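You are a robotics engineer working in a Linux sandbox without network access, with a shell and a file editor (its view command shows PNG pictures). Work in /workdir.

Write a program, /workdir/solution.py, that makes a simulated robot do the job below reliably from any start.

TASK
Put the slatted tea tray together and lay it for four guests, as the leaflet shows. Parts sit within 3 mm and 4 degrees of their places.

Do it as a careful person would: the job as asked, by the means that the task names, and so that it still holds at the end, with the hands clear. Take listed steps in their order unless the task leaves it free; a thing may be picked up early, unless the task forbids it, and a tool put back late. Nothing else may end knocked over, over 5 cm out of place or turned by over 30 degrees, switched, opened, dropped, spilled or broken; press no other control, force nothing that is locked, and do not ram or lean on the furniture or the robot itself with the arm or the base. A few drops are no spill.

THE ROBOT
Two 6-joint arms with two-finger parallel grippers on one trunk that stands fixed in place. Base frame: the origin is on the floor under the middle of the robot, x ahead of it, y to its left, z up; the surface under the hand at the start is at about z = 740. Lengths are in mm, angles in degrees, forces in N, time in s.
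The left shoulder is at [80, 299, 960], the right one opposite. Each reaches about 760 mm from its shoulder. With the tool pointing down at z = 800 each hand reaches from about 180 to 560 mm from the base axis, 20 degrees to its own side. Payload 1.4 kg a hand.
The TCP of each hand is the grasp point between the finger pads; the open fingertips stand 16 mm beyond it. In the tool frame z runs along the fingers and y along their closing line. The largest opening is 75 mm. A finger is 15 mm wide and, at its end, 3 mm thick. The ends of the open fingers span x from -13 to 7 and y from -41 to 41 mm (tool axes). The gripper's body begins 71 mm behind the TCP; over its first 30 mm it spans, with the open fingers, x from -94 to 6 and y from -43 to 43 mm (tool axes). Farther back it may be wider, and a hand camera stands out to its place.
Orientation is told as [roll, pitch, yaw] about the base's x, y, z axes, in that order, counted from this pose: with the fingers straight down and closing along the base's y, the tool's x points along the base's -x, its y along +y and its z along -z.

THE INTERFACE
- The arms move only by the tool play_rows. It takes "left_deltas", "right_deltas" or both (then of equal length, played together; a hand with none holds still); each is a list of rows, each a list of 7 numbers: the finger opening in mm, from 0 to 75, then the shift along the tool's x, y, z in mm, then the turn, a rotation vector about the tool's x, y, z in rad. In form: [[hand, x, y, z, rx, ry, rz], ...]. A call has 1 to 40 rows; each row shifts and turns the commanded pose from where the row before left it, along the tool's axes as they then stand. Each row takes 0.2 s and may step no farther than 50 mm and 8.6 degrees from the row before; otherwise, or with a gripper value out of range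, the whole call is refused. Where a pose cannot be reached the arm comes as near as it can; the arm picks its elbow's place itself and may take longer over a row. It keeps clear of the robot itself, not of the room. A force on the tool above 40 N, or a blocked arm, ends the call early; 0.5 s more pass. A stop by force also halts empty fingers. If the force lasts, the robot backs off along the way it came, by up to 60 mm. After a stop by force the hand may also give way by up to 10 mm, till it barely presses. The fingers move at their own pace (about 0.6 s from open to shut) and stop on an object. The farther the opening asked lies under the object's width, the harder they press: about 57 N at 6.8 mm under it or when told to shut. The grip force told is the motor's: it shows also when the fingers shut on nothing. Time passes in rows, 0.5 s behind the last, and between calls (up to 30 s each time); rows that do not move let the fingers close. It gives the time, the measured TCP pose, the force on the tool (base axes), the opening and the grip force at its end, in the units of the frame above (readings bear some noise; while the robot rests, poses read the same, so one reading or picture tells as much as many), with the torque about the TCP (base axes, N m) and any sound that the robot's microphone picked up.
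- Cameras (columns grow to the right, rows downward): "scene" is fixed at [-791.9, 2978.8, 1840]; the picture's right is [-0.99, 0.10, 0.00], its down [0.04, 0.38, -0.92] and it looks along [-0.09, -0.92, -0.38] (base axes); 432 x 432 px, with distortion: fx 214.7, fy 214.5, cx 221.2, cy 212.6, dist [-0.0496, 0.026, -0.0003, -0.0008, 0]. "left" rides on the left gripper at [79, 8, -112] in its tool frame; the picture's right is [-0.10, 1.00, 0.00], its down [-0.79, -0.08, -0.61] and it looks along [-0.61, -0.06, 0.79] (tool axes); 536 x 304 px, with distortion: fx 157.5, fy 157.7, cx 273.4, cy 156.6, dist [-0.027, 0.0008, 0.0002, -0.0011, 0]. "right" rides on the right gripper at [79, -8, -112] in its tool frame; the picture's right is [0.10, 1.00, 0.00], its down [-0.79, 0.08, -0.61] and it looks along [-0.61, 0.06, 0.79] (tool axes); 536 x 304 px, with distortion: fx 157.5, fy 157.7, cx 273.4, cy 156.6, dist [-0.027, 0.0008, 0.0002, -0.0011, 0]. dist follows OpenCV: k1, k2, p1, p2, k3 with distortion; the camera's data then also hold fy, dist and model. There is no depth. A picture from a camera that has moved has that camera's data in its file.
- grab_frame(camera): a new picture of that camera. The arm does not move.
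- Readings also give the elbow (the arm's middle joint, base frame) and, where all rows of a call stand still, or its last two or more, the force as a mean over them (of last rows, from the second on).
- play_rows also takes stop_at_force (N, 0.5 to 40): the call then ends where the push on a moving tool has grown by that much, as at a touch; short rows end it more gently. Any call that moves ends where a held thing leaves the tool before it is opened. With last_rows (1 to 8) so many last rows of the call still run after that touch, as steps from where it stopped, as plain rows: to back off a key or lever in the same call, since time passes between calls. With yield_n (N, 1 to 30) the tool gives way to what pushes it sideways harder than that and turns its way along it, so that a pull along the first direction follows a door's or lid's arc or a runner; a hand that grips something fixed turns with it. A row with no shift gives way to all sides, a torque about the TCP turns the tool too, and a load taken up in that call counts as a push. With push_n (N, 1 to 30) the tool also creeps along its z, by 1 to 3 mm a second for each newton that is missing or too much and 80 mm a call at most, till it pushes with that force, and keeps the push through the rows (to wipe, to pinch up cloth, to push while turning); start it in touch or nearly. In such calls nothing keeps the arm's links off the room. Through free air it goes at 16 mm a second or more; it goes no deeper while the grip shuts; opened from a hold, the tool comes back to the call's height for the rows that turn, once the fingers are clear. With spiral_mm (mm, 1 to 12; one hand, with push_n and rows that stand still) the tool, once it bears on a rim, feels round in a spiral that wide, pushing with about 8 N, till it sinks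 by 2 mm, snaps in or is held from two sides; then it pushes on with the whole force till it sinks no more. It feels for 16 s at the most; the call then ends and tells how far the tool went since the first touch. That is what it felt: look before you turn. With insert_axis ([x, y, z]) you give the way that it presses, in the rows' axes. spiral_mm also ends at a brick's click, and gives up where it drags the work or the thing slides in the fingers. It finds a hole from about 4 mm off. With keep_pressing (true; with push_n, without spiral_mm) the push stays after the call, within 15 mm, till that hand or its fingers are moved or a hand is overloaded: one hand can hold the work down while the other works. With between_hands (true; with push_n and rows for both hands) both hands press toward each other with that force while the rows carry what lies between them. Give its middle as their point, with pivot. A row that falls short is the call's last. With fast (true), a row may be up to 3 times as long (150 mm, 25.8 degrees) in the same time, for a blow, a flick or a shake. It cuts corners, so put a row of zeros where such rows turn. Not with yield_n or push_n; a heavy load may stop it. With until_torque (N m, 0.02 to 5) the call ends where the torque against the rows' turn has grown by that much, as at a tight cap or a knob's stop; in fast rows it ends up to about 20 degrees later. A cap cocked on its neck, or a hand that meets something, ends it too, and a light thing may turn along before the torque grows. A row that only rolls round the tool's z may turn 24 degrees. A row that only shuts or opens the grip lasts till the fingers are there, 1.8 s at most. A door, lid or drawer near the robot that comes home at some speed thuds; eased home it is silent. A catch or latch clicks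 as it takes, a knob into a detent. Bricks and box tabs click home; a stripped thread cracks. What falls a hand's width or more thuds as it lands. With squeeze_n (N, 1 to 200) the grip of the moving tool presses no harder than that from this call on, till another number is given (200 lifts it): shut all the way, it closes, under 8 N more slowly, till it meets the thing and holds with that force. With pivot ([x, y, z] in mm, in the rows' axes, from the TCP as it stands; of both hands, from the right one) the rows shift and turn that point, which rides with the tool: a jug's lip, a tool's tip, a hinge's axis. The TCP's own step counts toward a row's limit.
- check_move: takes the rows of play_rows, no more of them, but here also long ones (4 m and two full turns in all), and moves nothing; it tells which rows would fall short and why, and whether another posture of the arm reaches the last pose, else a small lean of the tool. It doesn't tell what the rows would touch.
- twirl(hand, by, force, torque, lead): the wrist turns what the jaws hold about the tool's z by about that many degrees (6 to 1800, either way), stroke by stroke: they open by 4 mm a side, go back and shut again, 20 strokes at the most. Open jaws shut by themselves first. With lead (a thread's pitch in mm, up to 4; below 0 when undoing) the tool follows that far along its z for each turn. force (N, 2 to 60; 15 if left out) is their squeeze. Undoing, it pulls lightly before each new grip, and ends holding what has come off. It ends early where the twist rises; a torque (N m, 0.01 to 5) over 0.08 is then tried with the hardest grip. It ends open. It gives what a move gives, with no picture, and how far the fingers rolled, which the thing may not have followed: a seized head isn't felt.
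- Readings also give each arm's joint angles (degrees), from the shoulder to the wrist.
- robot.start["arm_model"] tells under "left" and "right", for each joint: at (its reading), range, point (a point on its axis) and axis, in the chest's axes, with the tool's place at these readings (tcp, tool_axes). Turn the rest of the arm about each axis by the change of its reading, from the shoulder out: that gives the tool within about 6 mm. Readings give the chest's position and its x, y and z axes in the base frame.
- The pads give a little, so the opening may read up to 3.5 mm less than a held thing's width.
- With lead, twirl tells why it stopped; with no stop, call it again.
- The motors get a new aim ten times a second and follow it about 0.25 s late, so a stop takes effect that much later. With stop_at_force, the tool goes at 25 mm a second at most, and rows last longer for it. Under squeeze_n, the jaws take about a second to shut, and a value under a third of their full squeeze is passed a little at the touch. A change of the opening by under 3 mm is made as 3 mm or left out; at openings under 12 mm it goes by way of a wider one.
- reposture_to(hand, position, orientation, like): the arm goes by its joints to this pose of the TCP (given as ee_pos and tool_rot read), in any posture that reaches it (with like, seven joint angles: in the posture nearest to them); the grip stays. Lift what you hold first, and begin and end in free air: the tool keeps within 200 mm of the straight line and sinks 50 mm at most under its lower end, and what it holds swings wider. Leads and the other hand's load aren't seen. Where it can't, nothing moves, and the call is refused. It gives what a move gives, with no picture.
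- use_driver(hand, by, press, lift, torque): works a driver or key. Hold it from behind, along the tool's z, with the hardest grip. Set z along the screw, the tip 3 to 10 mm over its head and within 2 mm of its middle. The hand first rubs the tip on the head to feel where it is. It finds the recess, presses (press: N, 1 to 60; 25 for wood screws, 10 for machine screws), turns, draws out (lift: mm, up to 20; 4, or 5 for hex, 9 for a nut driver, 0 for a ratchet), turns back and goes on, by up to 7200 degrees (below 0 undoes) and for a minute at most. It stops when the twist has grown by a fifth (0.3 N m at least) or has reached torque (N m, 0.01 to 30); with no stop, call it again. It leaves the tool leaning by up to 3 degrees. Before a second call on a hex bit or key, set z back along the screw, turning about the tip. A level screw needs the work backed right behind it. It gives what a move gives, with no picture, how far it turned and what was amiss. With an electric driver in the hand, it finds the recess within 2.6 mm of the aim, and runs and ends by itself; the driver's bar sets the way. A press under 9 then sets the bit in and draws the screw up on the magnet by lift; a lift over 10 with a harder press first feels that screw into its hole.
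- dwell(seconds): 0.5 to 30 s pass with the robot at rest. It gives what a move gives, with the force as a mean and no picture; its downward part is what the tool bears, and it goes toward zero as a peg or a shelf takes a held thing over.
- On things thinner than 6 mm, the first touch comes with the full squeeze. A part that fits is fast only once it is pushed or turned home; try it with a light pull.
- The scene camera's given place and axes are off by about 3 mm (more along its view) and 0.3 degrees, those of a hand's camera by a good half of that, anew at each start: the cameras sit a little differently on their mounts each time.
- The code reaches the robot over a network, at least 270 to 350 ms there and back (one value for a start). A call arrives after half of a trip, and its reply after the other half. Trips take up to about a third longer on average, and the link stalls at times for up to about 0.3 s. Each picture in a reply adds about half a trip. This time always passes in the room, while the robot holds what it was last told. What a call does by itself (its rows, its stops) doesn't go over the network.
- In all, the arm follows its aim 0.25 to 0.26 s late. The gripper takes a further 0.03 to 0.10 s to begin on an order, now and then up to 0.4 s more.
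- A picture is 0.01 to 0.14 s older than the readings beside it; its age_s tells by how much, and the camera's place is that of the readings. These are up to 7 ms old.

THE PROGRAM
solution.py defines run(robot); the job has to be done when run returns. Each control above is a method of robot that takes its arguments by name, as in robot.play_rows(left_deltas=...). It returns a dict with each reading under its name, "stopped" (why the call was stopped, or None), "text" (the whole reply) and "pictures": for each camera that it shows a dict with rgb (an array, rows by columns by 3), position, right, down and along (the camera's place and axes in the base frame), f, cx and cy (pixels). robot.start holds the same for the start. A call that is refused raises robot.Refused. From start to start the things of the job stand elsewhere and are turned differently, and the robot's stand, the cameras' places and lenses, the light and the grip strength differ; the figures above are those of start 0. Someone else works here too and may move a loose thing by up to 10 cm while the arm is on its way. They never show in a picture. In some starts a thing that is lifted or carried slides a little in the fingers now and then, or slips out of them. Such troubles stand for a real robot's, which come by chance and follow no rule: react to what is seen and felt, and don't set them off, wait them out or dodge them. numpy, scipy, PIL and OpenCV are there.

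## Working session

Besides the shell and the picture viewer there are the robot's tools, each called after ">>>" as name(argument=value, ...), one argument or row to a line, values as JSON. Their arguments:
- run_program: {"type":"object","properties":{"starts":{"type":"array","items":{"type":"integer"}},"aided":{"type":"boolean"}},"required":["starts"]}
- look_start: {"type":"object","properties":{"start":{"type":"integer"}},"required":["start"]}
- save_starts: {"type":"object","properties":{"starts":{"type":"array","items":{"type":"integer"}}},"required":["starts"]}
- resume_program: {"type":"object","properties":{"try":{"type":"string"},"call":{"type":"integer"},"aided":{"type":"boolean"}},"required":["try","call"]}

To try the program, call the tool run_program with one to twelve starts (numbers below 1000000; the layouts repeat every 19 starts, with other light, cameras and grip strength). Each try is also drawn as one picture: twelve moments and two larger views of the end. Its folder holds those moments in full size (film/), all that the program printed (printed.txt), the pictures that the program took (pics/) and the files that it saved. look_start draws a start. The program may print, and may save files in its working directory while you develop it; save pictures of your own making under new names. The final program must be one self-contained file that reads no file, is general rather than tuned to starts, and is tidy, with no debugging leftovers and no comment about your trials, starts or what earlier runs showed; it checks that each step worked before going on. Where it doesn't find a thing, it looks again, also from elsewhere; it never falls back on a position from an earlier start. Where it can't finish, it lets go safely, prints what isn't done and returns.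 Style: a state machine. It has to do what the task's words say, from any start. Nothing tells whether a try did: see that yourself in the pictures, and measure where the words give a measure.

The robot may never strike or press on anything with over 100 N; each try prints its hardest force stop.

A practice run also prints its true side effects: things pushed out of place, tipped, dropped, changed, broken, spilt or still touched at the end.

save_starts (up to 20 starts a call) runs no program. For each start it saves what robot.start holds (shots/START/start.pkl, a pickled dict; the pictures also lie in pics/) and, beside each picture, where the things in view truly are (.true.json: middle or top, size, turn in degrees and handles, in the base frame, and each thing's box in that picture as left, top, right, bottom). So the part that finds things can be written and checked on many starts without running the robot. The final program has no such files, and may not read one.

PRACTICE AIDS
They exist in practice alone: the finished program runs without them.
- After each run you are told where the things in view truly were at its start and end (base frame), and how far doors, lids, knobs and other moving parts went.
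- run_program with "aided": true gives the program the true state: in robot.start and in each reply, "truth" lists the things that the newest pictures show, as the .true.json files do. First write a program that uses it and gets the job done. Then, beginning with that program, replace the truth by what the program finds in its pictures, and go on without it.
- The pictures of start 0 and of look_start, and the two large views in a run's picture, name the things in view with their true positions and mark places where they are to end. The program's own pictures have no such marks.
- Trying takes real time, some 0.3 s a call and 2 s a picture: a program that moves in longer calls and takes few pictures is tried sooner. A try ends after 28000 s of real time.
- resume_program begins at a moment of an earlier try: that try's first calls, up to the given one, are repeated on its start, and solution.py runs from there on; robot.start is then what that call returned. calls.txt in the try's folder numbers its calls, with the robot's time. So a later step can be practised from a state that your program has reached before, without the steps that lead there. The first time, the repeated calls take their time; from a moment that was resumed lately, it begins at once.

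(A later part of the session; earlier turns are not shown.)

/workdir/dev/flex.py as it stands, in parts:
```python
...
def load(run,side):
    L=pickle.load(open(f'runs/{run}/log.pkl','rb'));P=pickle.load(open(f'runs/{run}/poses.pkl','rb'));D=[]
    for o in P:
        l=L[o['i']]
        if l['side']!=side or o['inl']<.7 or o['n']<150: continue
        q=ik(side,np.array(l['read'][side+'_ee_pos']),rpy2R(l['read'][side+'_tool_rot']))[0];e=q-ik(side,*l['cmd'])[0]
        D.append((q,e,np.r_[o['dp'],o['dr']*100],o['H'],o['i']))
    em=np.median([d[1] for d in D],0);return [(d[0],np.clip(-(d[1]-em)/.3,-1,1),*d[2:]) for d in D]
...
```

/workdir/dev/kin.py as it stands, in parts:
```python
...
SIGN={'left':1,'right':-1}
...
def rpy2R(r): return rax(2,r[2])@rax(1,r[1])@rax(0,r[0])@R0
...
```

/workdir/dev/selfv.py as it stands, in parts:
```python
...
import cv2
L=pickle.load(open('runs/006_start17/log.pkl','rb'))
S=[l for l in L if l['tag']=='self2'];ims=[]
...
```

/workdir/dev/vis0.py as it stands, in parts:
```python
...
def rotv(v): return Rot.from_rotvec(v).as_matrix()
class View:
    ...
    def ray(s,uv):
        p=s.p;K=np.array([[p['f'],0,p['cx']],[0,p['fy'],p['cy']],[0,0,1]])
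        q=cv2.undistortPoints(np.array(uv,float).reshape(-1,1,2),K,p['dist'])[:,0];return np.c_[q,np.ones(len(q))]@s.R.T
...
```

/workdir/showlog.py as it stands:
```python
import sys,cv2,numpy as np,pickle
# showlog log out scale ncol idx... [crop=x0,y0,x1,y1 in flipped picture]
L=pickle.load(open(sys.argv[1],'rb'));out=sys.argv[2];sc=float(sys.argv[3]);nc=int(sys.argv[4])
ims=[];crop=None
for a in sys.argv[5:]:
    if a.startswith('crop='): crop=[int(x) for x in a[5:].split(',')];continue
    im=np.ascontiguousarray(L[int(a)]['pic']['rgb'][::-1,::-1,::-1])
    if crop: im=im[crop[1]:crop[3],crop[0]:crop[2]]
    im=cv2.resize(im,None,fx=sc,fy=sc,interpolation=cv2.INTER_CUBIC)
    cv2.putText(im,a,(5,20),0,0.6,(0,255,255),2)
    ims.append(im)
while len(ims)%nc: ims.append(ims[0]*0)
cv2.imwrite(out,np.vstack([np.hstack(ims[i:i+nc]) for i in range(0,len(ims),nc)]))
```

View /workdir/v/a.png

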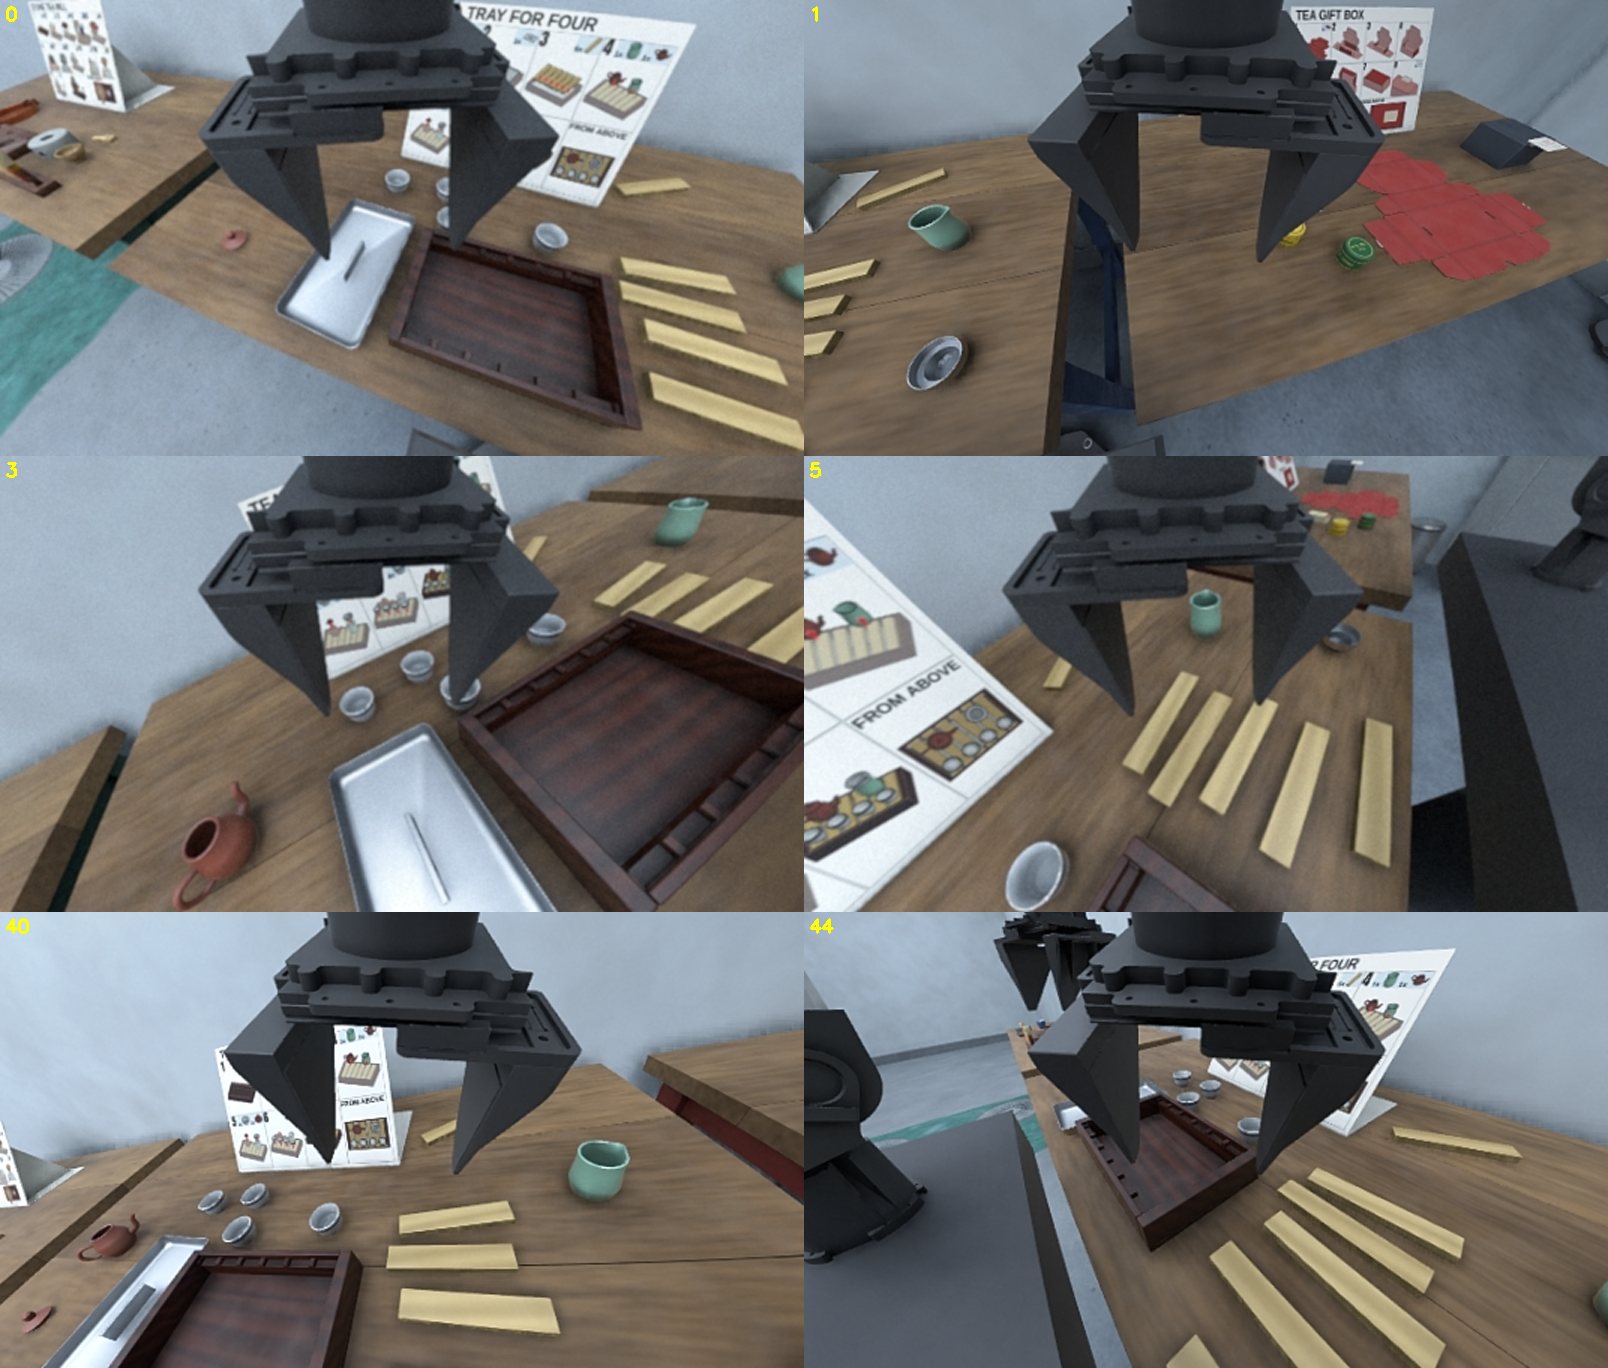

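View /workdir/v/b.png

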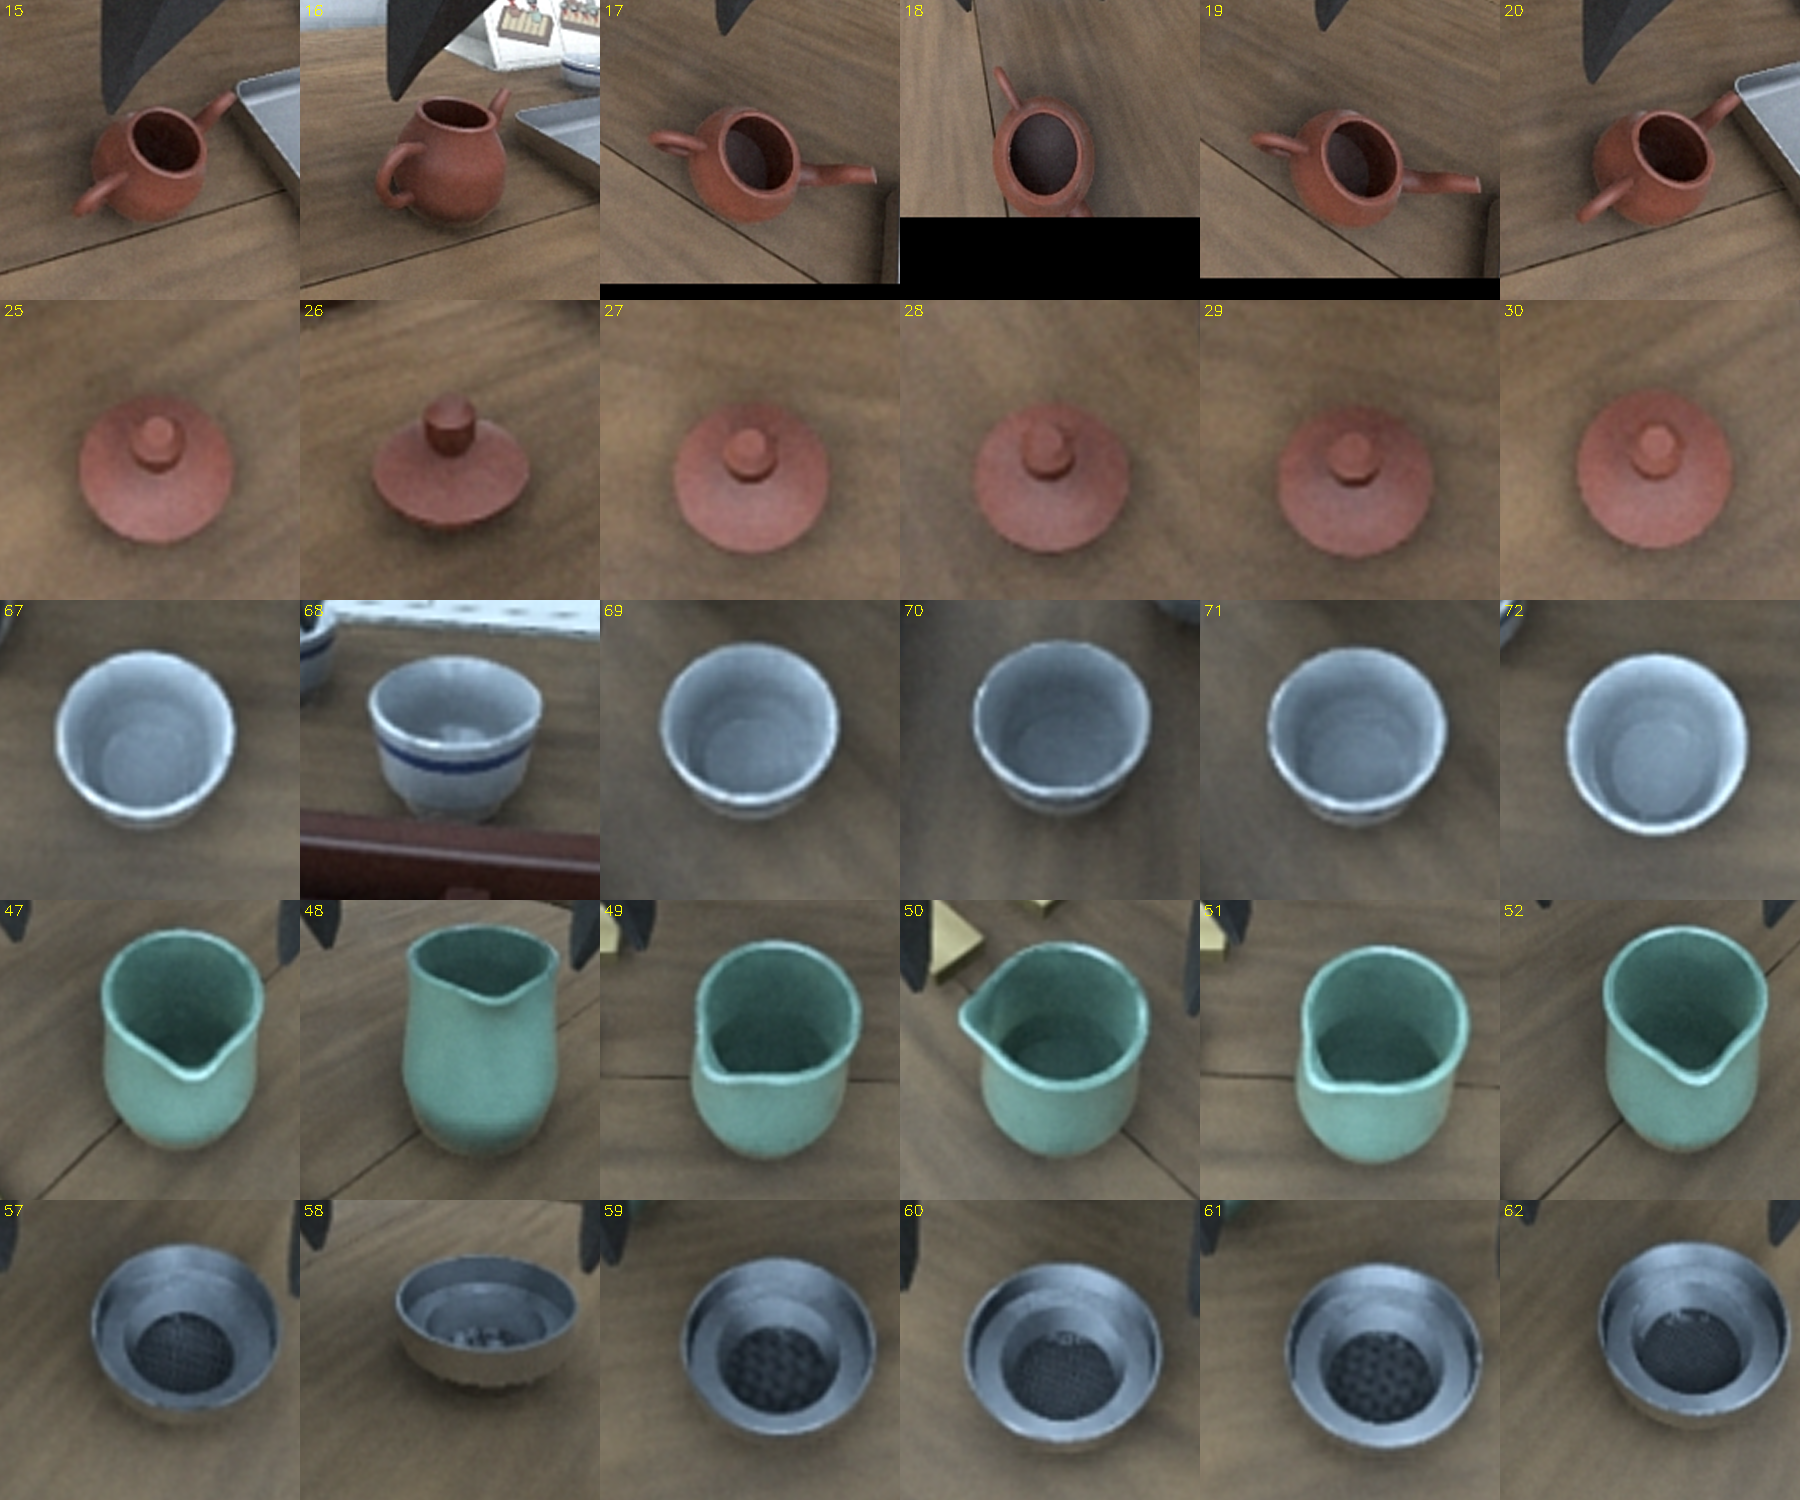

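```bash
cd /workdir && cat > dev/mount.py <<'E'
from vis0 import *
ims=[]
for s in range(19):
    st=pickle.load(open(f'shots/{s}/start.pkl','rb'))
    row=[]
    for side in SIGN:
        p=st['pictures'][side];R=rpy2R(st[side+'_tool_rot']);c=R.T@(np.array(p['position'])-st[side+'_ee_pos']);M=R.T@np.c_[p['right'],p['down'],p['along']]
        print(s,side[0],c,np.degrees(Rot.from_matrix(M).as_rotvec()),st[side+'_grip_width'],end=' | ')
    print()
    p=st['pictures']['left'];ims.append(cv2.resize(p['rgb'][::-1,::-1,::-1],None,fx=.7,fy=.7,interpolation=cv2.INTER_AREA))
ims.append(ims[0]*0)
cv2.imwrite('v/a.png',np.vstack([np.hstack(ims[i:i+4]) for i in range(0,20,4)]))
print(st.keys());print(st['pictures']['left'].keys());print(st['truth'][0])
E
python3 dev/mount.py
```

```text
0 l [  79.41    6.98 -112.13] [-28.47 -31.35  91.74] 74.9 | 0 r [  78.87   -7.97 -111.48] [-30.61 -27.63  81.11] 74.9 | 
1 l [  78.31    8.73 -111.86] [-28.48 -31.35  91.68] 75.0 | 1 r [  78.95   -7.54 -110.85] [-30.51 -27.67  81.08] 75.0 | 
2 l [  78.82    8.85 -112.13] [-28.46 -31.27  91.69] 74.9 | 2 r [  78.96   -7.47 -111.05] [-30.56 -27.63  81.09] 74.9 | 
3 l [  79.44    6.92 -112.17] [-28.4  -31.42  91.83] 75.0 | 3 r [  78.95   -8.19 -110.85] [-30.49 -27.79  81.17] 75.0 | 
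4 l [  80.48    7.96 -112.12] [-28.43 -31.28  91.74] 74.9 | 4 r [  78.74   -8.02 -110.9 ] [-30.55 -27.65  81.04] 74.9 | 
5 l [  79.51    8.81 -112.12] [-28.52 -31.32  91.73] 74.9 | 5 r [  79.35   -7.85 -110.86] [-30.68 -27.73  81.1 ] 74.9 | 
6 l [  77.61    8.35 -112.14] [-28.38 -31.42  91.7 ] 74.9 | 6 r [  79.04   -7.18 -110.69] [-30.45 -27.79  81.08] 74.9 | 
7 l [  78.98    6.64 -112.18] [-28.47 -31.43  91.74] 74.9 | 7 r [  78.75   -8.02 -111.27] [-30.61 -27.75  81.11] 74.9 | 
8 l [  80.94    7.55 -111.28] [-28.43 -31.47  91.81] 74.9 | 8 r [  78.75   -8.1  -111.23] [-30.53 -27.77  81.08] 74.9 | 
9 l [  79.78    7.8  -112.01] [-28.49 -31.34  91.82] 74.9 | 9 r [  78.86   -7.81 -111.48] [-30.58 -27.64  81.19] 74.9 | 
10 l [  77.89    7.18 -112.12] [-28.55 -31.45  91.82] 75.0 | 10 r [  78.68   -7.69 -110.8 ] [-30.66 -27.77  81.11] 75.0 | 
11 l [  79.55    7.91 -112.19] [-28.45 -31.37  91.76] 75.0 | 11 r [  78.97   -8.   -111.17] [-30.63 -27.71  81.07] 75.0 | 
12 l [  79.16    8.75 -112.16] [-28.38 -31.3   91.79] 74.9 | 12 r [  79.25   -7.72 -110.89] [-30.57 -27.61  81.18] 74.9 | 
13 l [  79.88    8.18 -112.2 ] [-28.41 -31.26  91.73] 75.0 | 13 r [  79.16   -8.21 -110.94] [-30.52 -27.61  81.06] 75.0 | 
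14 l [  78.47    7.09 -112.34] [-28.44 -31.42  91.82] 75.0 | 14 r [  78.35   -7.85 -111.07] [-30.59 -27.76  81.17] 75.0 | 
15 l [  77.87    6.75 -112.04] [-28.42 -31.49  91.77] 75.0 | 15 r [  78.46   -7.44 -110.73] [-30.5  -27.75  81.12] 75.0 | 
16 l [  79.05    8.68 -112.14] [-28.44 -31.27  91.78] 75.1 | 16 r [  79.14   -7.84 -111.08] [-30.51 -27.67  81.06] 75.1 | 
17 l [  79.47    8.45 -112.28] [-28.53 -31.38  91.77] 74.9 | 17 r [  79.15   -7.83 -111.13] [-30.57 -27.76  81.07] 74.9 | 
18 l [  78.19    8.2  -112.25] [-28.47 -31.42  91.75] 74.9 | 18 r [  78.74   -7.47 -111.41] [-30.62 -27.74  81.08] 74.9 | 
dict_keys(['stopped', 'text', 'time', 'left_ee_pos', 'left_tool_rot', 'left_force', 'left_torque', 'left_grip_width', 'left_grasp_force', 'left_joint angles', 'left_elbow', 'right_ee_pos', 'right_tool_rot', 'right_force', 'right_torque', 'right_grip_width', 'right_grasp_force', 'right_joint angles', 'right_elbow', 'chest position', 'chest axes', 'pictures', 'arm_model'])
dict_keys(['position', 'right', 'down', 'along', 'f', 'cx', 'cy', 'fy', 'dist', 'model', 'age_s', 'rgb'])Traceback (most recent call last):
  File "/workdir/dev/mount.py", line 13, in <module>
    print(st.keys());print(st['pictures']['left'].keys());print(st['truth'][0])
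                                                                ~~^^^^^^^^^
KeyError: 'truth'
```

View /workdir/v/a.png

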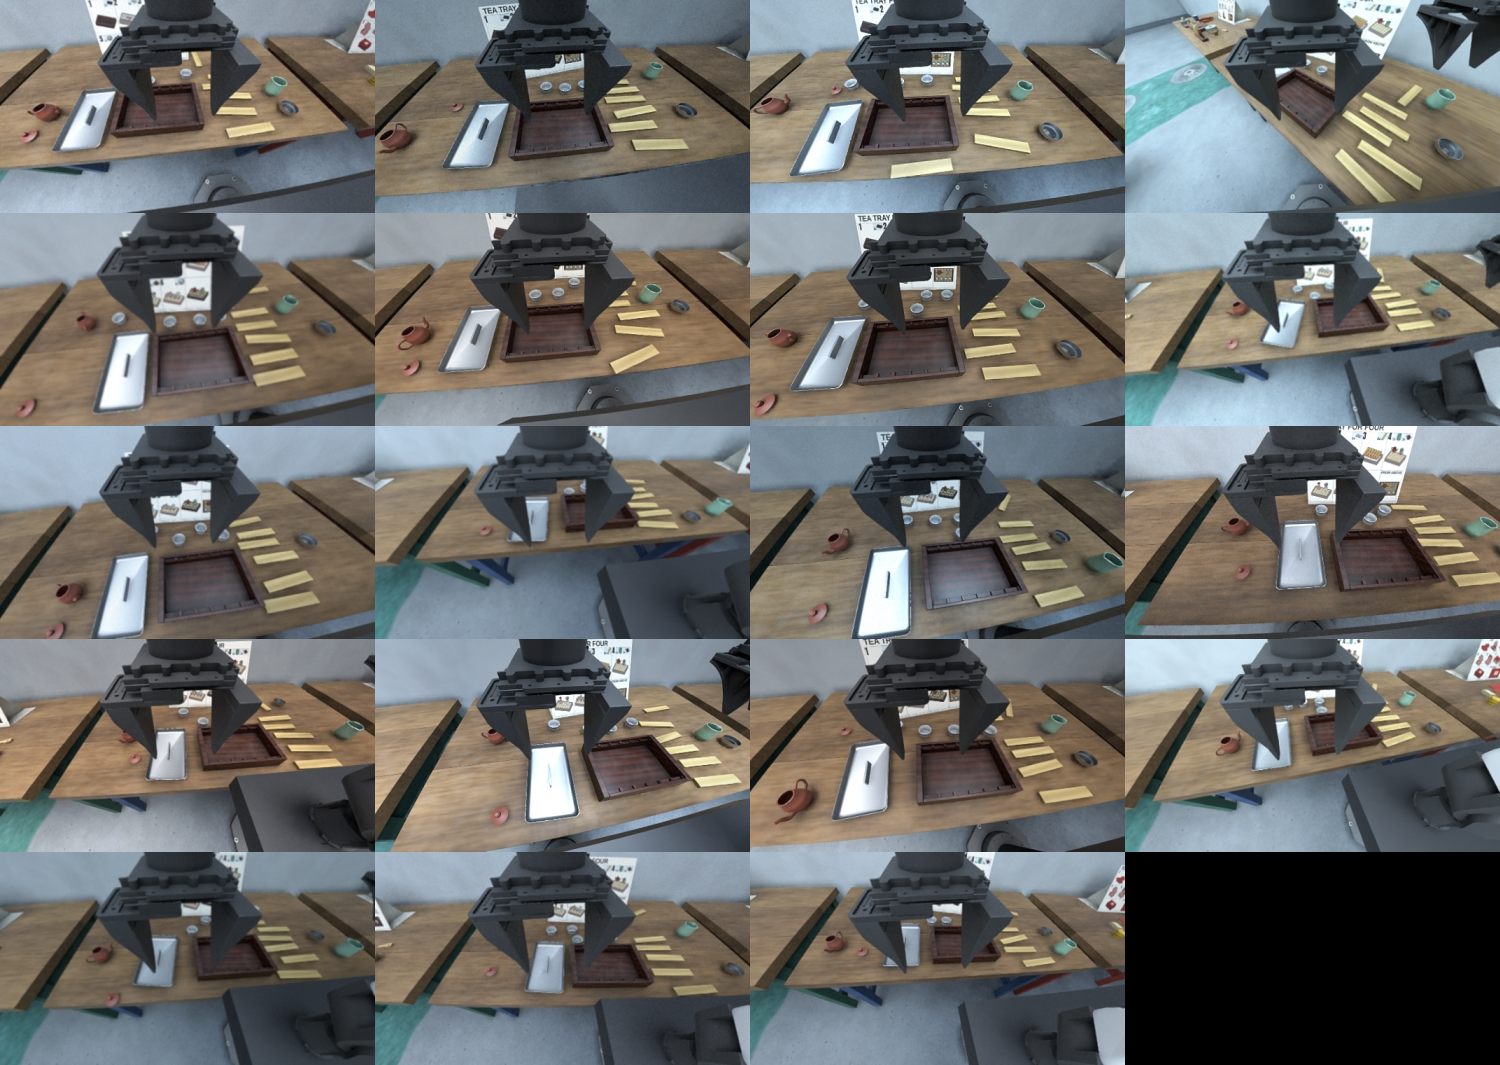

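```bash
cd /workdir && cat > dev/mount.py <<'E'
from vis0 import *
for side in SIGN:
    I=[];C=[]
    for s in range(19):
        st=pickle.load(open(f'shots/{s}/start.pkl','rb'));p=st['pictures'][side];R=rpy2R(st[side+'_tool_rot'])
        C.append(np.r_[R.T@(np.array(p['position'])-st[side+'_ee_pos']),np.degrees(Rot.from_matrix(R.T@np.c_[p['right'],p['down'],p['along']]).as_rotvec())])
        g=p['rgb'].astype(np.float32).mean(2);I.append(g/np.median(g[270:300,240:310]))
    I=np.array(I);med=np.median(I,0);print(np.mean(C,0),np.std(C,0))
    def edge(g,a,b):
        t=np.linspace(0,1,81);pr=0
        for k in range(-2,3):
            d=np.array(b,float)-a;n=np.array([d[1],-d[0]])/np.linalg.norm(d);P=(a+t[:,None]*d+k*n).astype(np.float32);pr=pr+cv2.remap(cv2.GaussianBlur(g,(0,0),.8),P[None,:,0],P[None,:,1],cv2.INTER_CUBIC)[0]
        return np.abs(np.diff(pr)).argmax()/80*np.linalg.norm(d)
    f=(lambda u,v:np.array([u,v])) if side=='left' else (lambda u,v:np.array([548.5-u,v-1]))
    for s in range(19):
        print(s,(C[s]-np.mean(C,0))[:3],np.array([edge(I[s],f(*a),f(*b)) for a,b in [((232,150),(246,150)),((305,150),(319,150)),((232,190),(246,190)),((200,165),(210,175)),((358,150),(348,162)),((300,196),(300,212)),((215,295),(230,295))]]))
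    if side=='left': cv2.imwrite('v/a.png',cv2.resize(np.clip(med[110:,140:420]*90,0,255).astype(np.uint8),None,fx=5,fy=5,interpolation=cv2.INTER_CUBIC))
E
python3 dev/mount.py
```

```text
[  79.1     7.88 -112.1   -28.45  -31.37   91.76] [0.87 0.74 0.22 0.05 0.07 0.05]
0 [ 0.31 -0.9  -0.03] [ 2.98  7.88  2.98  4.6  13.86 11.8  12.94]
1 [-0.79  0.85  0.24] [ 5.08  5.08  4.73  6.89  7.03  9.   14.81]
2 [-0.27  0.97 -0.03] [ 2.98  8.75  2.98  3.18  6.44 11.8  11.81]
3 [ 0.35 -0.96 -0.07] [ 3.85  3.85  3.85  5.13 15.23 10.8  13.88]
4 [ 1.38  0.07 -0.02] [ 7.88  7.88  0.88  4.95 15.43 14.8   9.94]
5 [ 0.42  0.92 -0.02] [ 4.2   9.97  3.85  4.77 11.91 10.8  13.88]
6 [-1.48  0.47 -0.05] [ 3.85  9.1   3.85  3.71 12.89  9.6  12.94]
7 [-0.12 -1.24 -0.08] [ 5.95  9.97  5.95  7.95 15.23 12.   14.81]
8 [ 1.85 -0.33  0.82] [ 2.98  7.88 13.83  2.3  13.28  7.   12.94]
9 [ 0.69 -0.08  0.09] [ 2.98  7.88  3.85  0.71 13.86  0.8  12.94]
10 [-1.21 -0.7  -0.02] [ 3.85  7.88  3.85  4.95 14.25  8.6  13.88]
11 [ 0.45  0.03 -0.09] [ 7.    2.98  2.98  2.12 12.5   8.2  12.  ]
12 [ 0.06  0.87 -0.07] [ 1.75  6.83  1.75  2.12  4.1  12.8   9.94]
13 [ 0.79  0.3  -0.1 ] [7.   7.88 4.73 5.13 2.15 7.   9.94]
14 [-0.63 -0.79 -0.24] [ 5.08 10.85  4.73  6.19  4.1   9.8  12.94]
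15 [-1.23 -1.13  0.06] [ 3.85  9.97  3.85  2.3  12.89 12.6  12.94]
16 [-0.05  0.79 -0.04] [ 8.75  8.75  2.98  0.   14.64 12.8  12.94]
17 [ 0.38  0.57 -0.18] [ 9.97  2.98  3.85  4.6  11.52 12.   13.88]
18 [-0.91  0.32 -0.15] [ 1.75  7.    0.88  1.94 14.25  0.8   0.  ]
[  78.9    -7.8  -111.05  -30.57  -27.71   81.1 ] [0.25 0.27 0.24 0.06 0.06 0.04]
0 [-0.03 -0.17 -0.43] [ 7.35 12.25  7.35  8.66 12.3  10.    9.19]
1 [0.05 0.26 0.19] [ 7.35  1.57  7.35  8.84 12.3  11.   14.44]
2 [ 0.06  0.33 -0.  ] [ 6.48 10.5   6.48  9.37 15.23 14.8  14.44]
3 [ 0.05 -0.39  0.19] [ 5.25 10.33  5.6   8.31 15.43 14.8  14.44]
4 [-0.16 -0.22  0.15] [ 4.38 10.33  4.38  7.07 14.64 15.8   9.38]
5 [ 0.45 -0.05  0.19] [ 4.38  8.58  4.38  6.89 15.43 11.8  14.44]
6 [0.14 0.62 0.35] [ 7.35  9.45  7.35 11.31  5.08 13.   14.62]
7 [-0.15 -0.22 -0.23] [ 6.48 10.33  6.48  0.35 14.64 12.   14.44]
8 [-0.15 -0.3  -0.19] [ 3.32  9.45  3.32  5.13 15.23 15.    6.38]
9 [-0.04 -0.01 -0.43] [ 2.45  7.35  2.45  4.95 15.43 12.8  12.38]
10 [-0.22  0.11  0.24] [ 5.25 11.38  5.25  6.89 13.28 14.   11.44]
11 [ 0.07 -0.2  -0.13] [ 9.45  0.35  5.25  0.    0.59  0.   13.31]
12 [0.35 0.08 0.16] [ 7.35 10.5   7.35  7.95 13.28  8.    9.38]
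13 [ 0.26 -0.41  0.11] [ 6.48 12.25  6.48  7.6  11.32 11.    6.38]
14 [-0.55 -0.05 -0.02] [ 6.48 12.25  6.48  6.72 10.93 11.8  14.44]
15 [-0.44  0.36  0.32] [ 7.35 11.38  7.35  9.37 13.86 10.   10.31]
16 [ 0.24 -0.04 -0.04] [ 6.48 13.47  6.48  8.31 12.5  15.    6.38]
17 [ 0.25 -0.03 -0.08] [ 4.38 10.33  4.38  4.07 11.72 10.2  14.44]
18 [-0.16  0.33 -0.36] [ 5.25 11.38  5.25  8.66 14.84 15.8   8.44]
```

View /workdir/v/a.png

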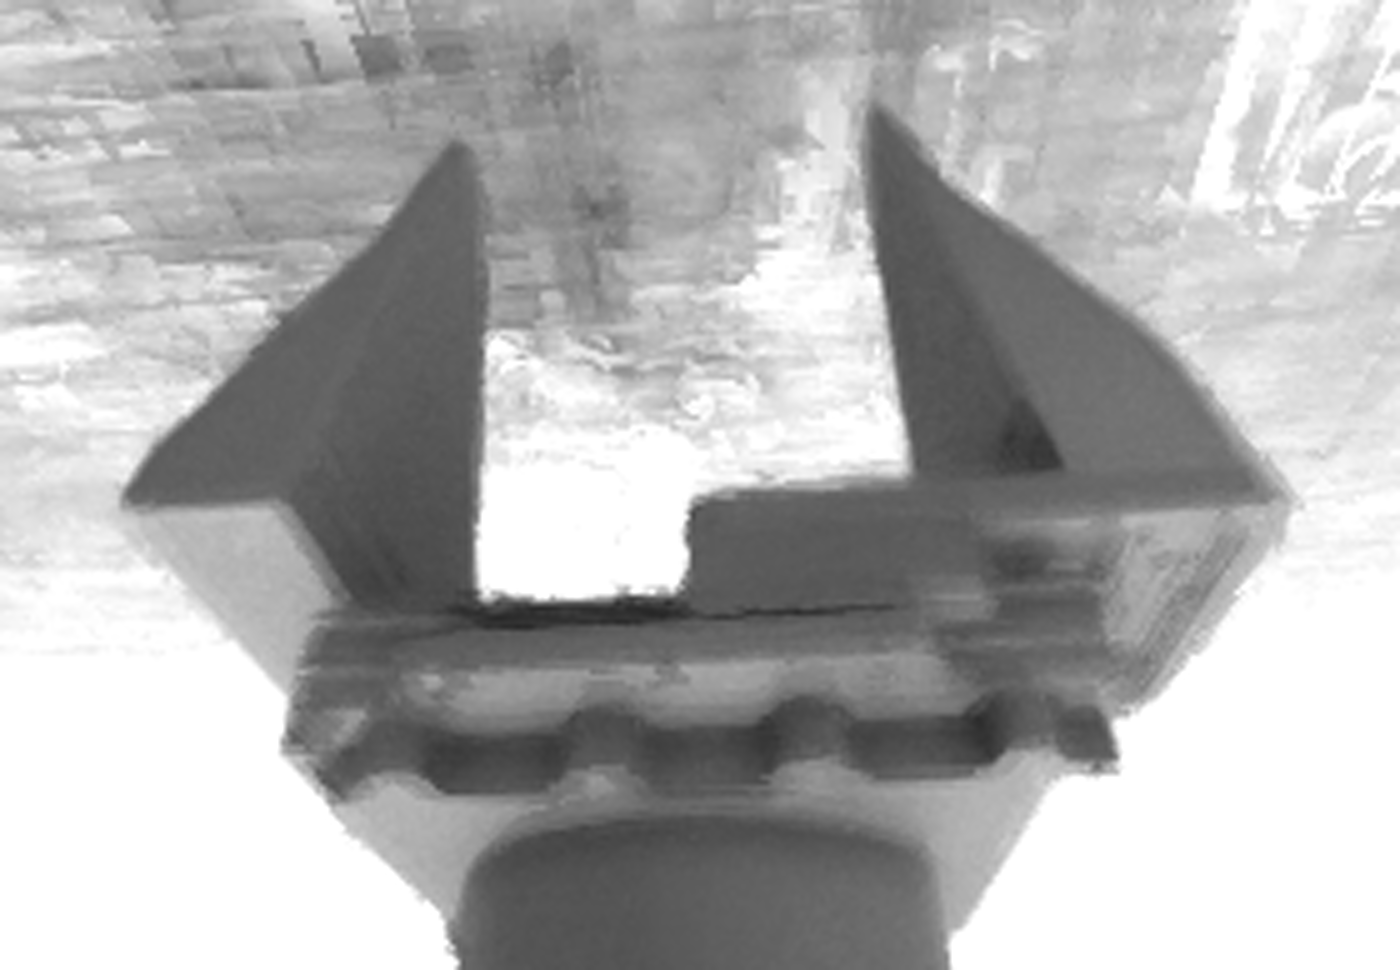

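```bash
cd /workdir && cat > dev/t1.py <<'E'
from vis0 import *
L=pickle.load(open('runs/006_start17/log.pkl','rb'))
for i in [1,3,18,22,26,27,31,35,36,40]:
    l=L[i];s=l['side'];p=l['pic'];R=rpy2R(l['read'][s+'_tool_rot']);print(i,s,R.T@(np.array(p['position'])-l['read'][s+'_ee_pos']),np.degrees(Rot.from_matrix(R.T@np.c_[p['right'],p['down'],p['along']]).as_rotvec()),l['read'][s+'_grip_width'])
ims=[]
for i in (18,22):
    im=L[i]['pic']['rgb'][110:,140:420,::-1];im=(255*(im/255.)**.55).astype(np.uint8);im=cv2.resize(im,None,fx=5,fy=5,interpolation=cv2.INTER_CUBIC)
    for x in range(140,420,10): cv2.line(im,((x-140)*5+2,0),((x-140)*5+2,8),(0,0,255));x%20 or cv2.putText(im,str(x),((x-140)*5-12,22),0,.45,(0,0,255))
    for y in range(110,304,10): cv2.line(im,(0,(y-110)*5+2),(8,(y-110)*5+2),(0,0,255));cv2.putText(im,str(y),(10,(y-110)*5+6),0,.45,(0,0,255))
    ims.append(im)
cv2.imwrite('v/a.png',np.vstack([ims[0],ims[1][:720]]))
E
python3 dev/t1.py
```

```text
1 left [  79.82    8.53 -112.24] [-28.5  -31.4   91.79] 74.9
3 left [  79.72    8.53 -112.25] [-28.55 -31.43  91.78] 30.0
18 left [  79.63    8.76 -112.68] [-28.51 -31.43  91.77] 74.5
22 left [  79.69    8.41 -112.91] [-28.49 -31.35  91.75] 34.6
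26 left [  79.69    8.6  -112.78] [-28.51 -31.34  91.77] 0.0
27 right [  80.48   -7.61 -111.71] [-30.58 -27.77  81.12] 74.9
31 right [  80.27   -7.63 -111.81] [-30.55 -27.82  81.09] 35.0
35 right [  80.01   -7.52 -111.95] [-30.62 -27.72  81.13] 0.0
36 right [  79.36   -7.77 -111.19] [-30.56 -27.77  81.1 ] 20.1
40 right [  79.22   -8.06 -111.  ] [-30.59 -27.77  81.09] 20.1
```

View /workdir/v/a.png

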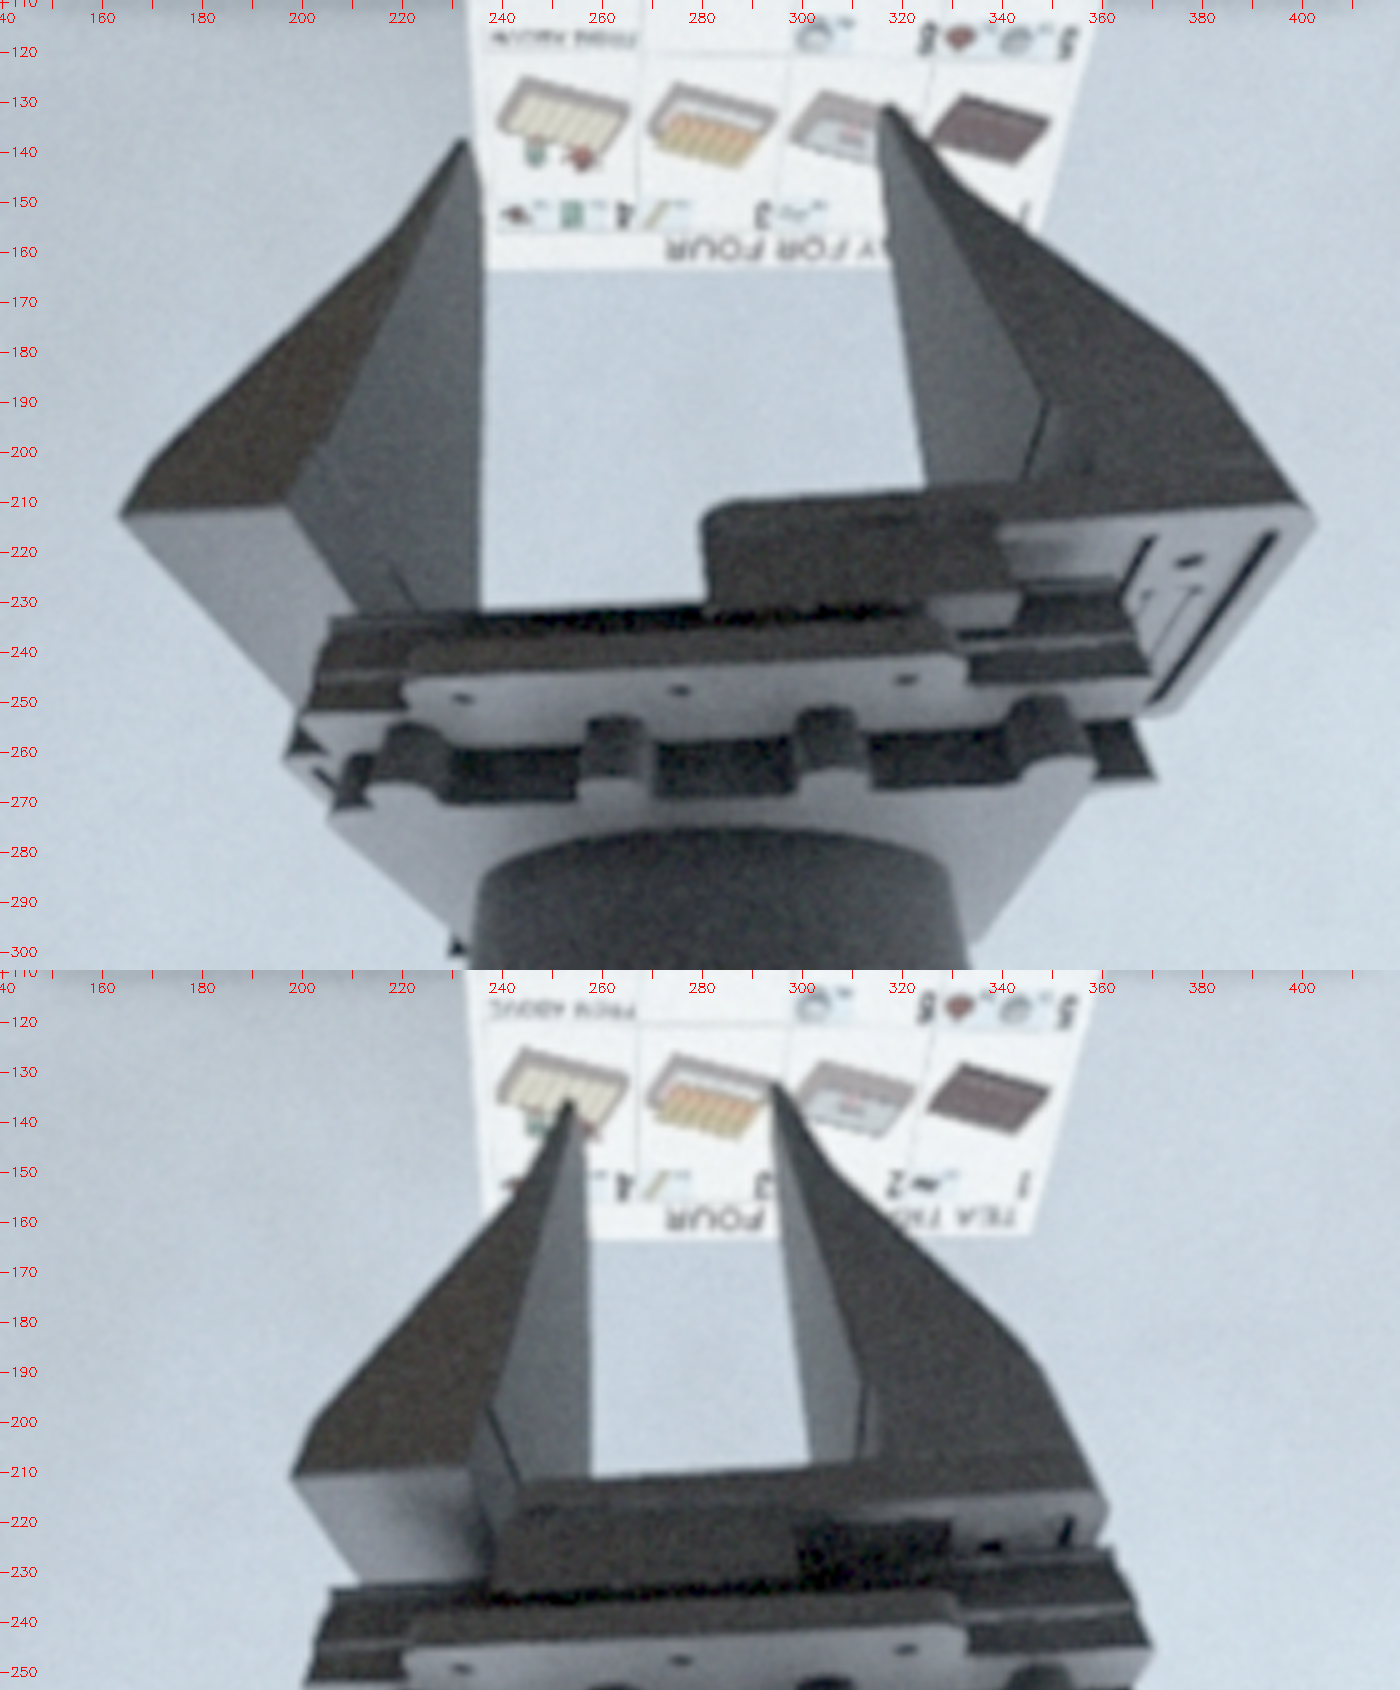

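```bash
cd /workdir && cat > dev/t1.py <<'E'
from vis0 import *
L=pickle.load(open('runs/006_start17/log.pkl','rb'))
v=View(L[18]['pic'],'left');v.c=np.array([79.1,7.9,-112.1]);v.R=rotv(np.radians([-28.45,-31.37,91.76]))
for n,s,a,b in [('Ltip',-1,(232,137.6),(253.2,135.2)),('Lk1',-1,(218.6,155.2),(246.2,152.6)),('Lk2',-1,(170,201.6),(203.2,199.2)),('Lbase',-1,(163.4,213),(197.8,211)),('Rtip',1,(317.6,130.2),(294.6,132.2)),('Rk1',1,(332,146.6),(306.6,150)),('Rk2',1,(379.6,182),(346.6,186.6)),('Rbase',1,(402.8,213.6),(361.6,217.2)),('Rin',1,(349,189.6),(312.2,191.6))]:
    d=v.ray([a,b]);t=np.linalg.lstsq(np.c_[d[0],-d[1]],[0,s*19.95,0],rcond=None)[0];P=v.c+d[0]*t[0];print(n,P-[0,s*37.45,0])
for n,y,a in [('Lin',-37.45,[(233.6,138.8),(236.4,149.6),(236.2,190),(235.8,232),(197.2,210.6),(218,165)]),('Lin35',-17.5,[(257,150),(257.8,210)]),('Rin',37.45,[(315.2,132.2),(316.5,150),(325,207.2),(349,189.6),(335,165),(345,206)]),('Rin35',17.5,[(294.5,145),(301.4,209)])]:
    d=v.ray(a);print(n,v.c+d*((y-v.c[1])/d[:,1])[:,None])
for n,x,a in [('rail',4,[(205.4,233.2),(200,252),(362,226.6),(370,245.5),(371,265),(196,261),(221,245),(333,242)]),('rack',6,[(280,213),(284,210),(281,230),(325,207.5)]),('out',7,[(232,137.6),(218.6,155.2),(170,201.6),(163.4,213),(317.6,130.2),(332,146.6),(379.6,182),(402.8,213.6)])]:
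    d=v.ray(a);print(n,v.c+d*((x-v.c[0])/d[:,0])[:,None])
E
python3 dev/t1.py; python3 showlog.py runs/006_start17/log.pkl v/a.png 3 3 crop=170,0,370,170 0 4 6 8 12 14
```

```text
Ltip [ 7.97 -0.11 13.75]
Lk1 [ 15.72   0.07 -23.3 ]
Lk2 [ 10.   -21.15 -57.14]
Lbase [  8.21 -22.68 -63.31]
Rtip [10.38  2.29  9.62]
Rk1 [  6.06   9.39 -10.34]
Rk2 [  4.29  27.11 -47.88]
Rbase [  5.94  26.34 -70.1 ]
Rin [  9.1    5.02 -55.8 ]
Lin [[  4.85 -37.45  16.72]
 [ -7.07 -37.45  15.72]
 [-30.59 -37.45 -15.88]
 [-51.24 -37.45 -45.09]
 [ 12.95 -37.45 -66.12]
 [ 11.62 -37.45 -29.18]]
Lin35 [[-10.76 -17.5   17.47]
 [-40.23 -17.5  -31.88]]
Rin [[  9.37  37.45   8.28]
 [ -3.1   37.45  -0.81]
 [-29.41  37.45 -40.24]
 [ 19.27  37.45 -63.98]
 [ 16.9   37.45 -43.74]
 [  7.58  37.45 -64.79]]
Rin35 [[ 10.97  17.5  -11.21]
 [-13.19  17.5  -51.23]]
rail [[  4.   -33.95 -73.46]
 [  4.   -33.51 -82.32]
 [  4.    42.87 -74.18]
 [  4.    42.67 -82.77]
 [  4.    39.73 -90.09]
 [  4.   -33.99 -86.04]
 [  4.   -24.23 -79.49]
 [  4.    27.41 -80.41]]
rack [[  6.     4.21 -65.5 ]
 [  6.     6.37 -63.87]
 [  6.     4.39 -74.59]
 [  6.    27.76 -63.87]]
out [[  7.   -38.18  15.47]
 [  7.   -43.6  -11.09]
 [  7.   -61.49 -54.76]
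 [  7.   -61.29 -62.47]
 [  7.    41.3   15.61]
 [  7.    46.34 -11.65]
 [  7.    62.51 -50.2 ]
 [  7.    62.97 -70.71]]
```

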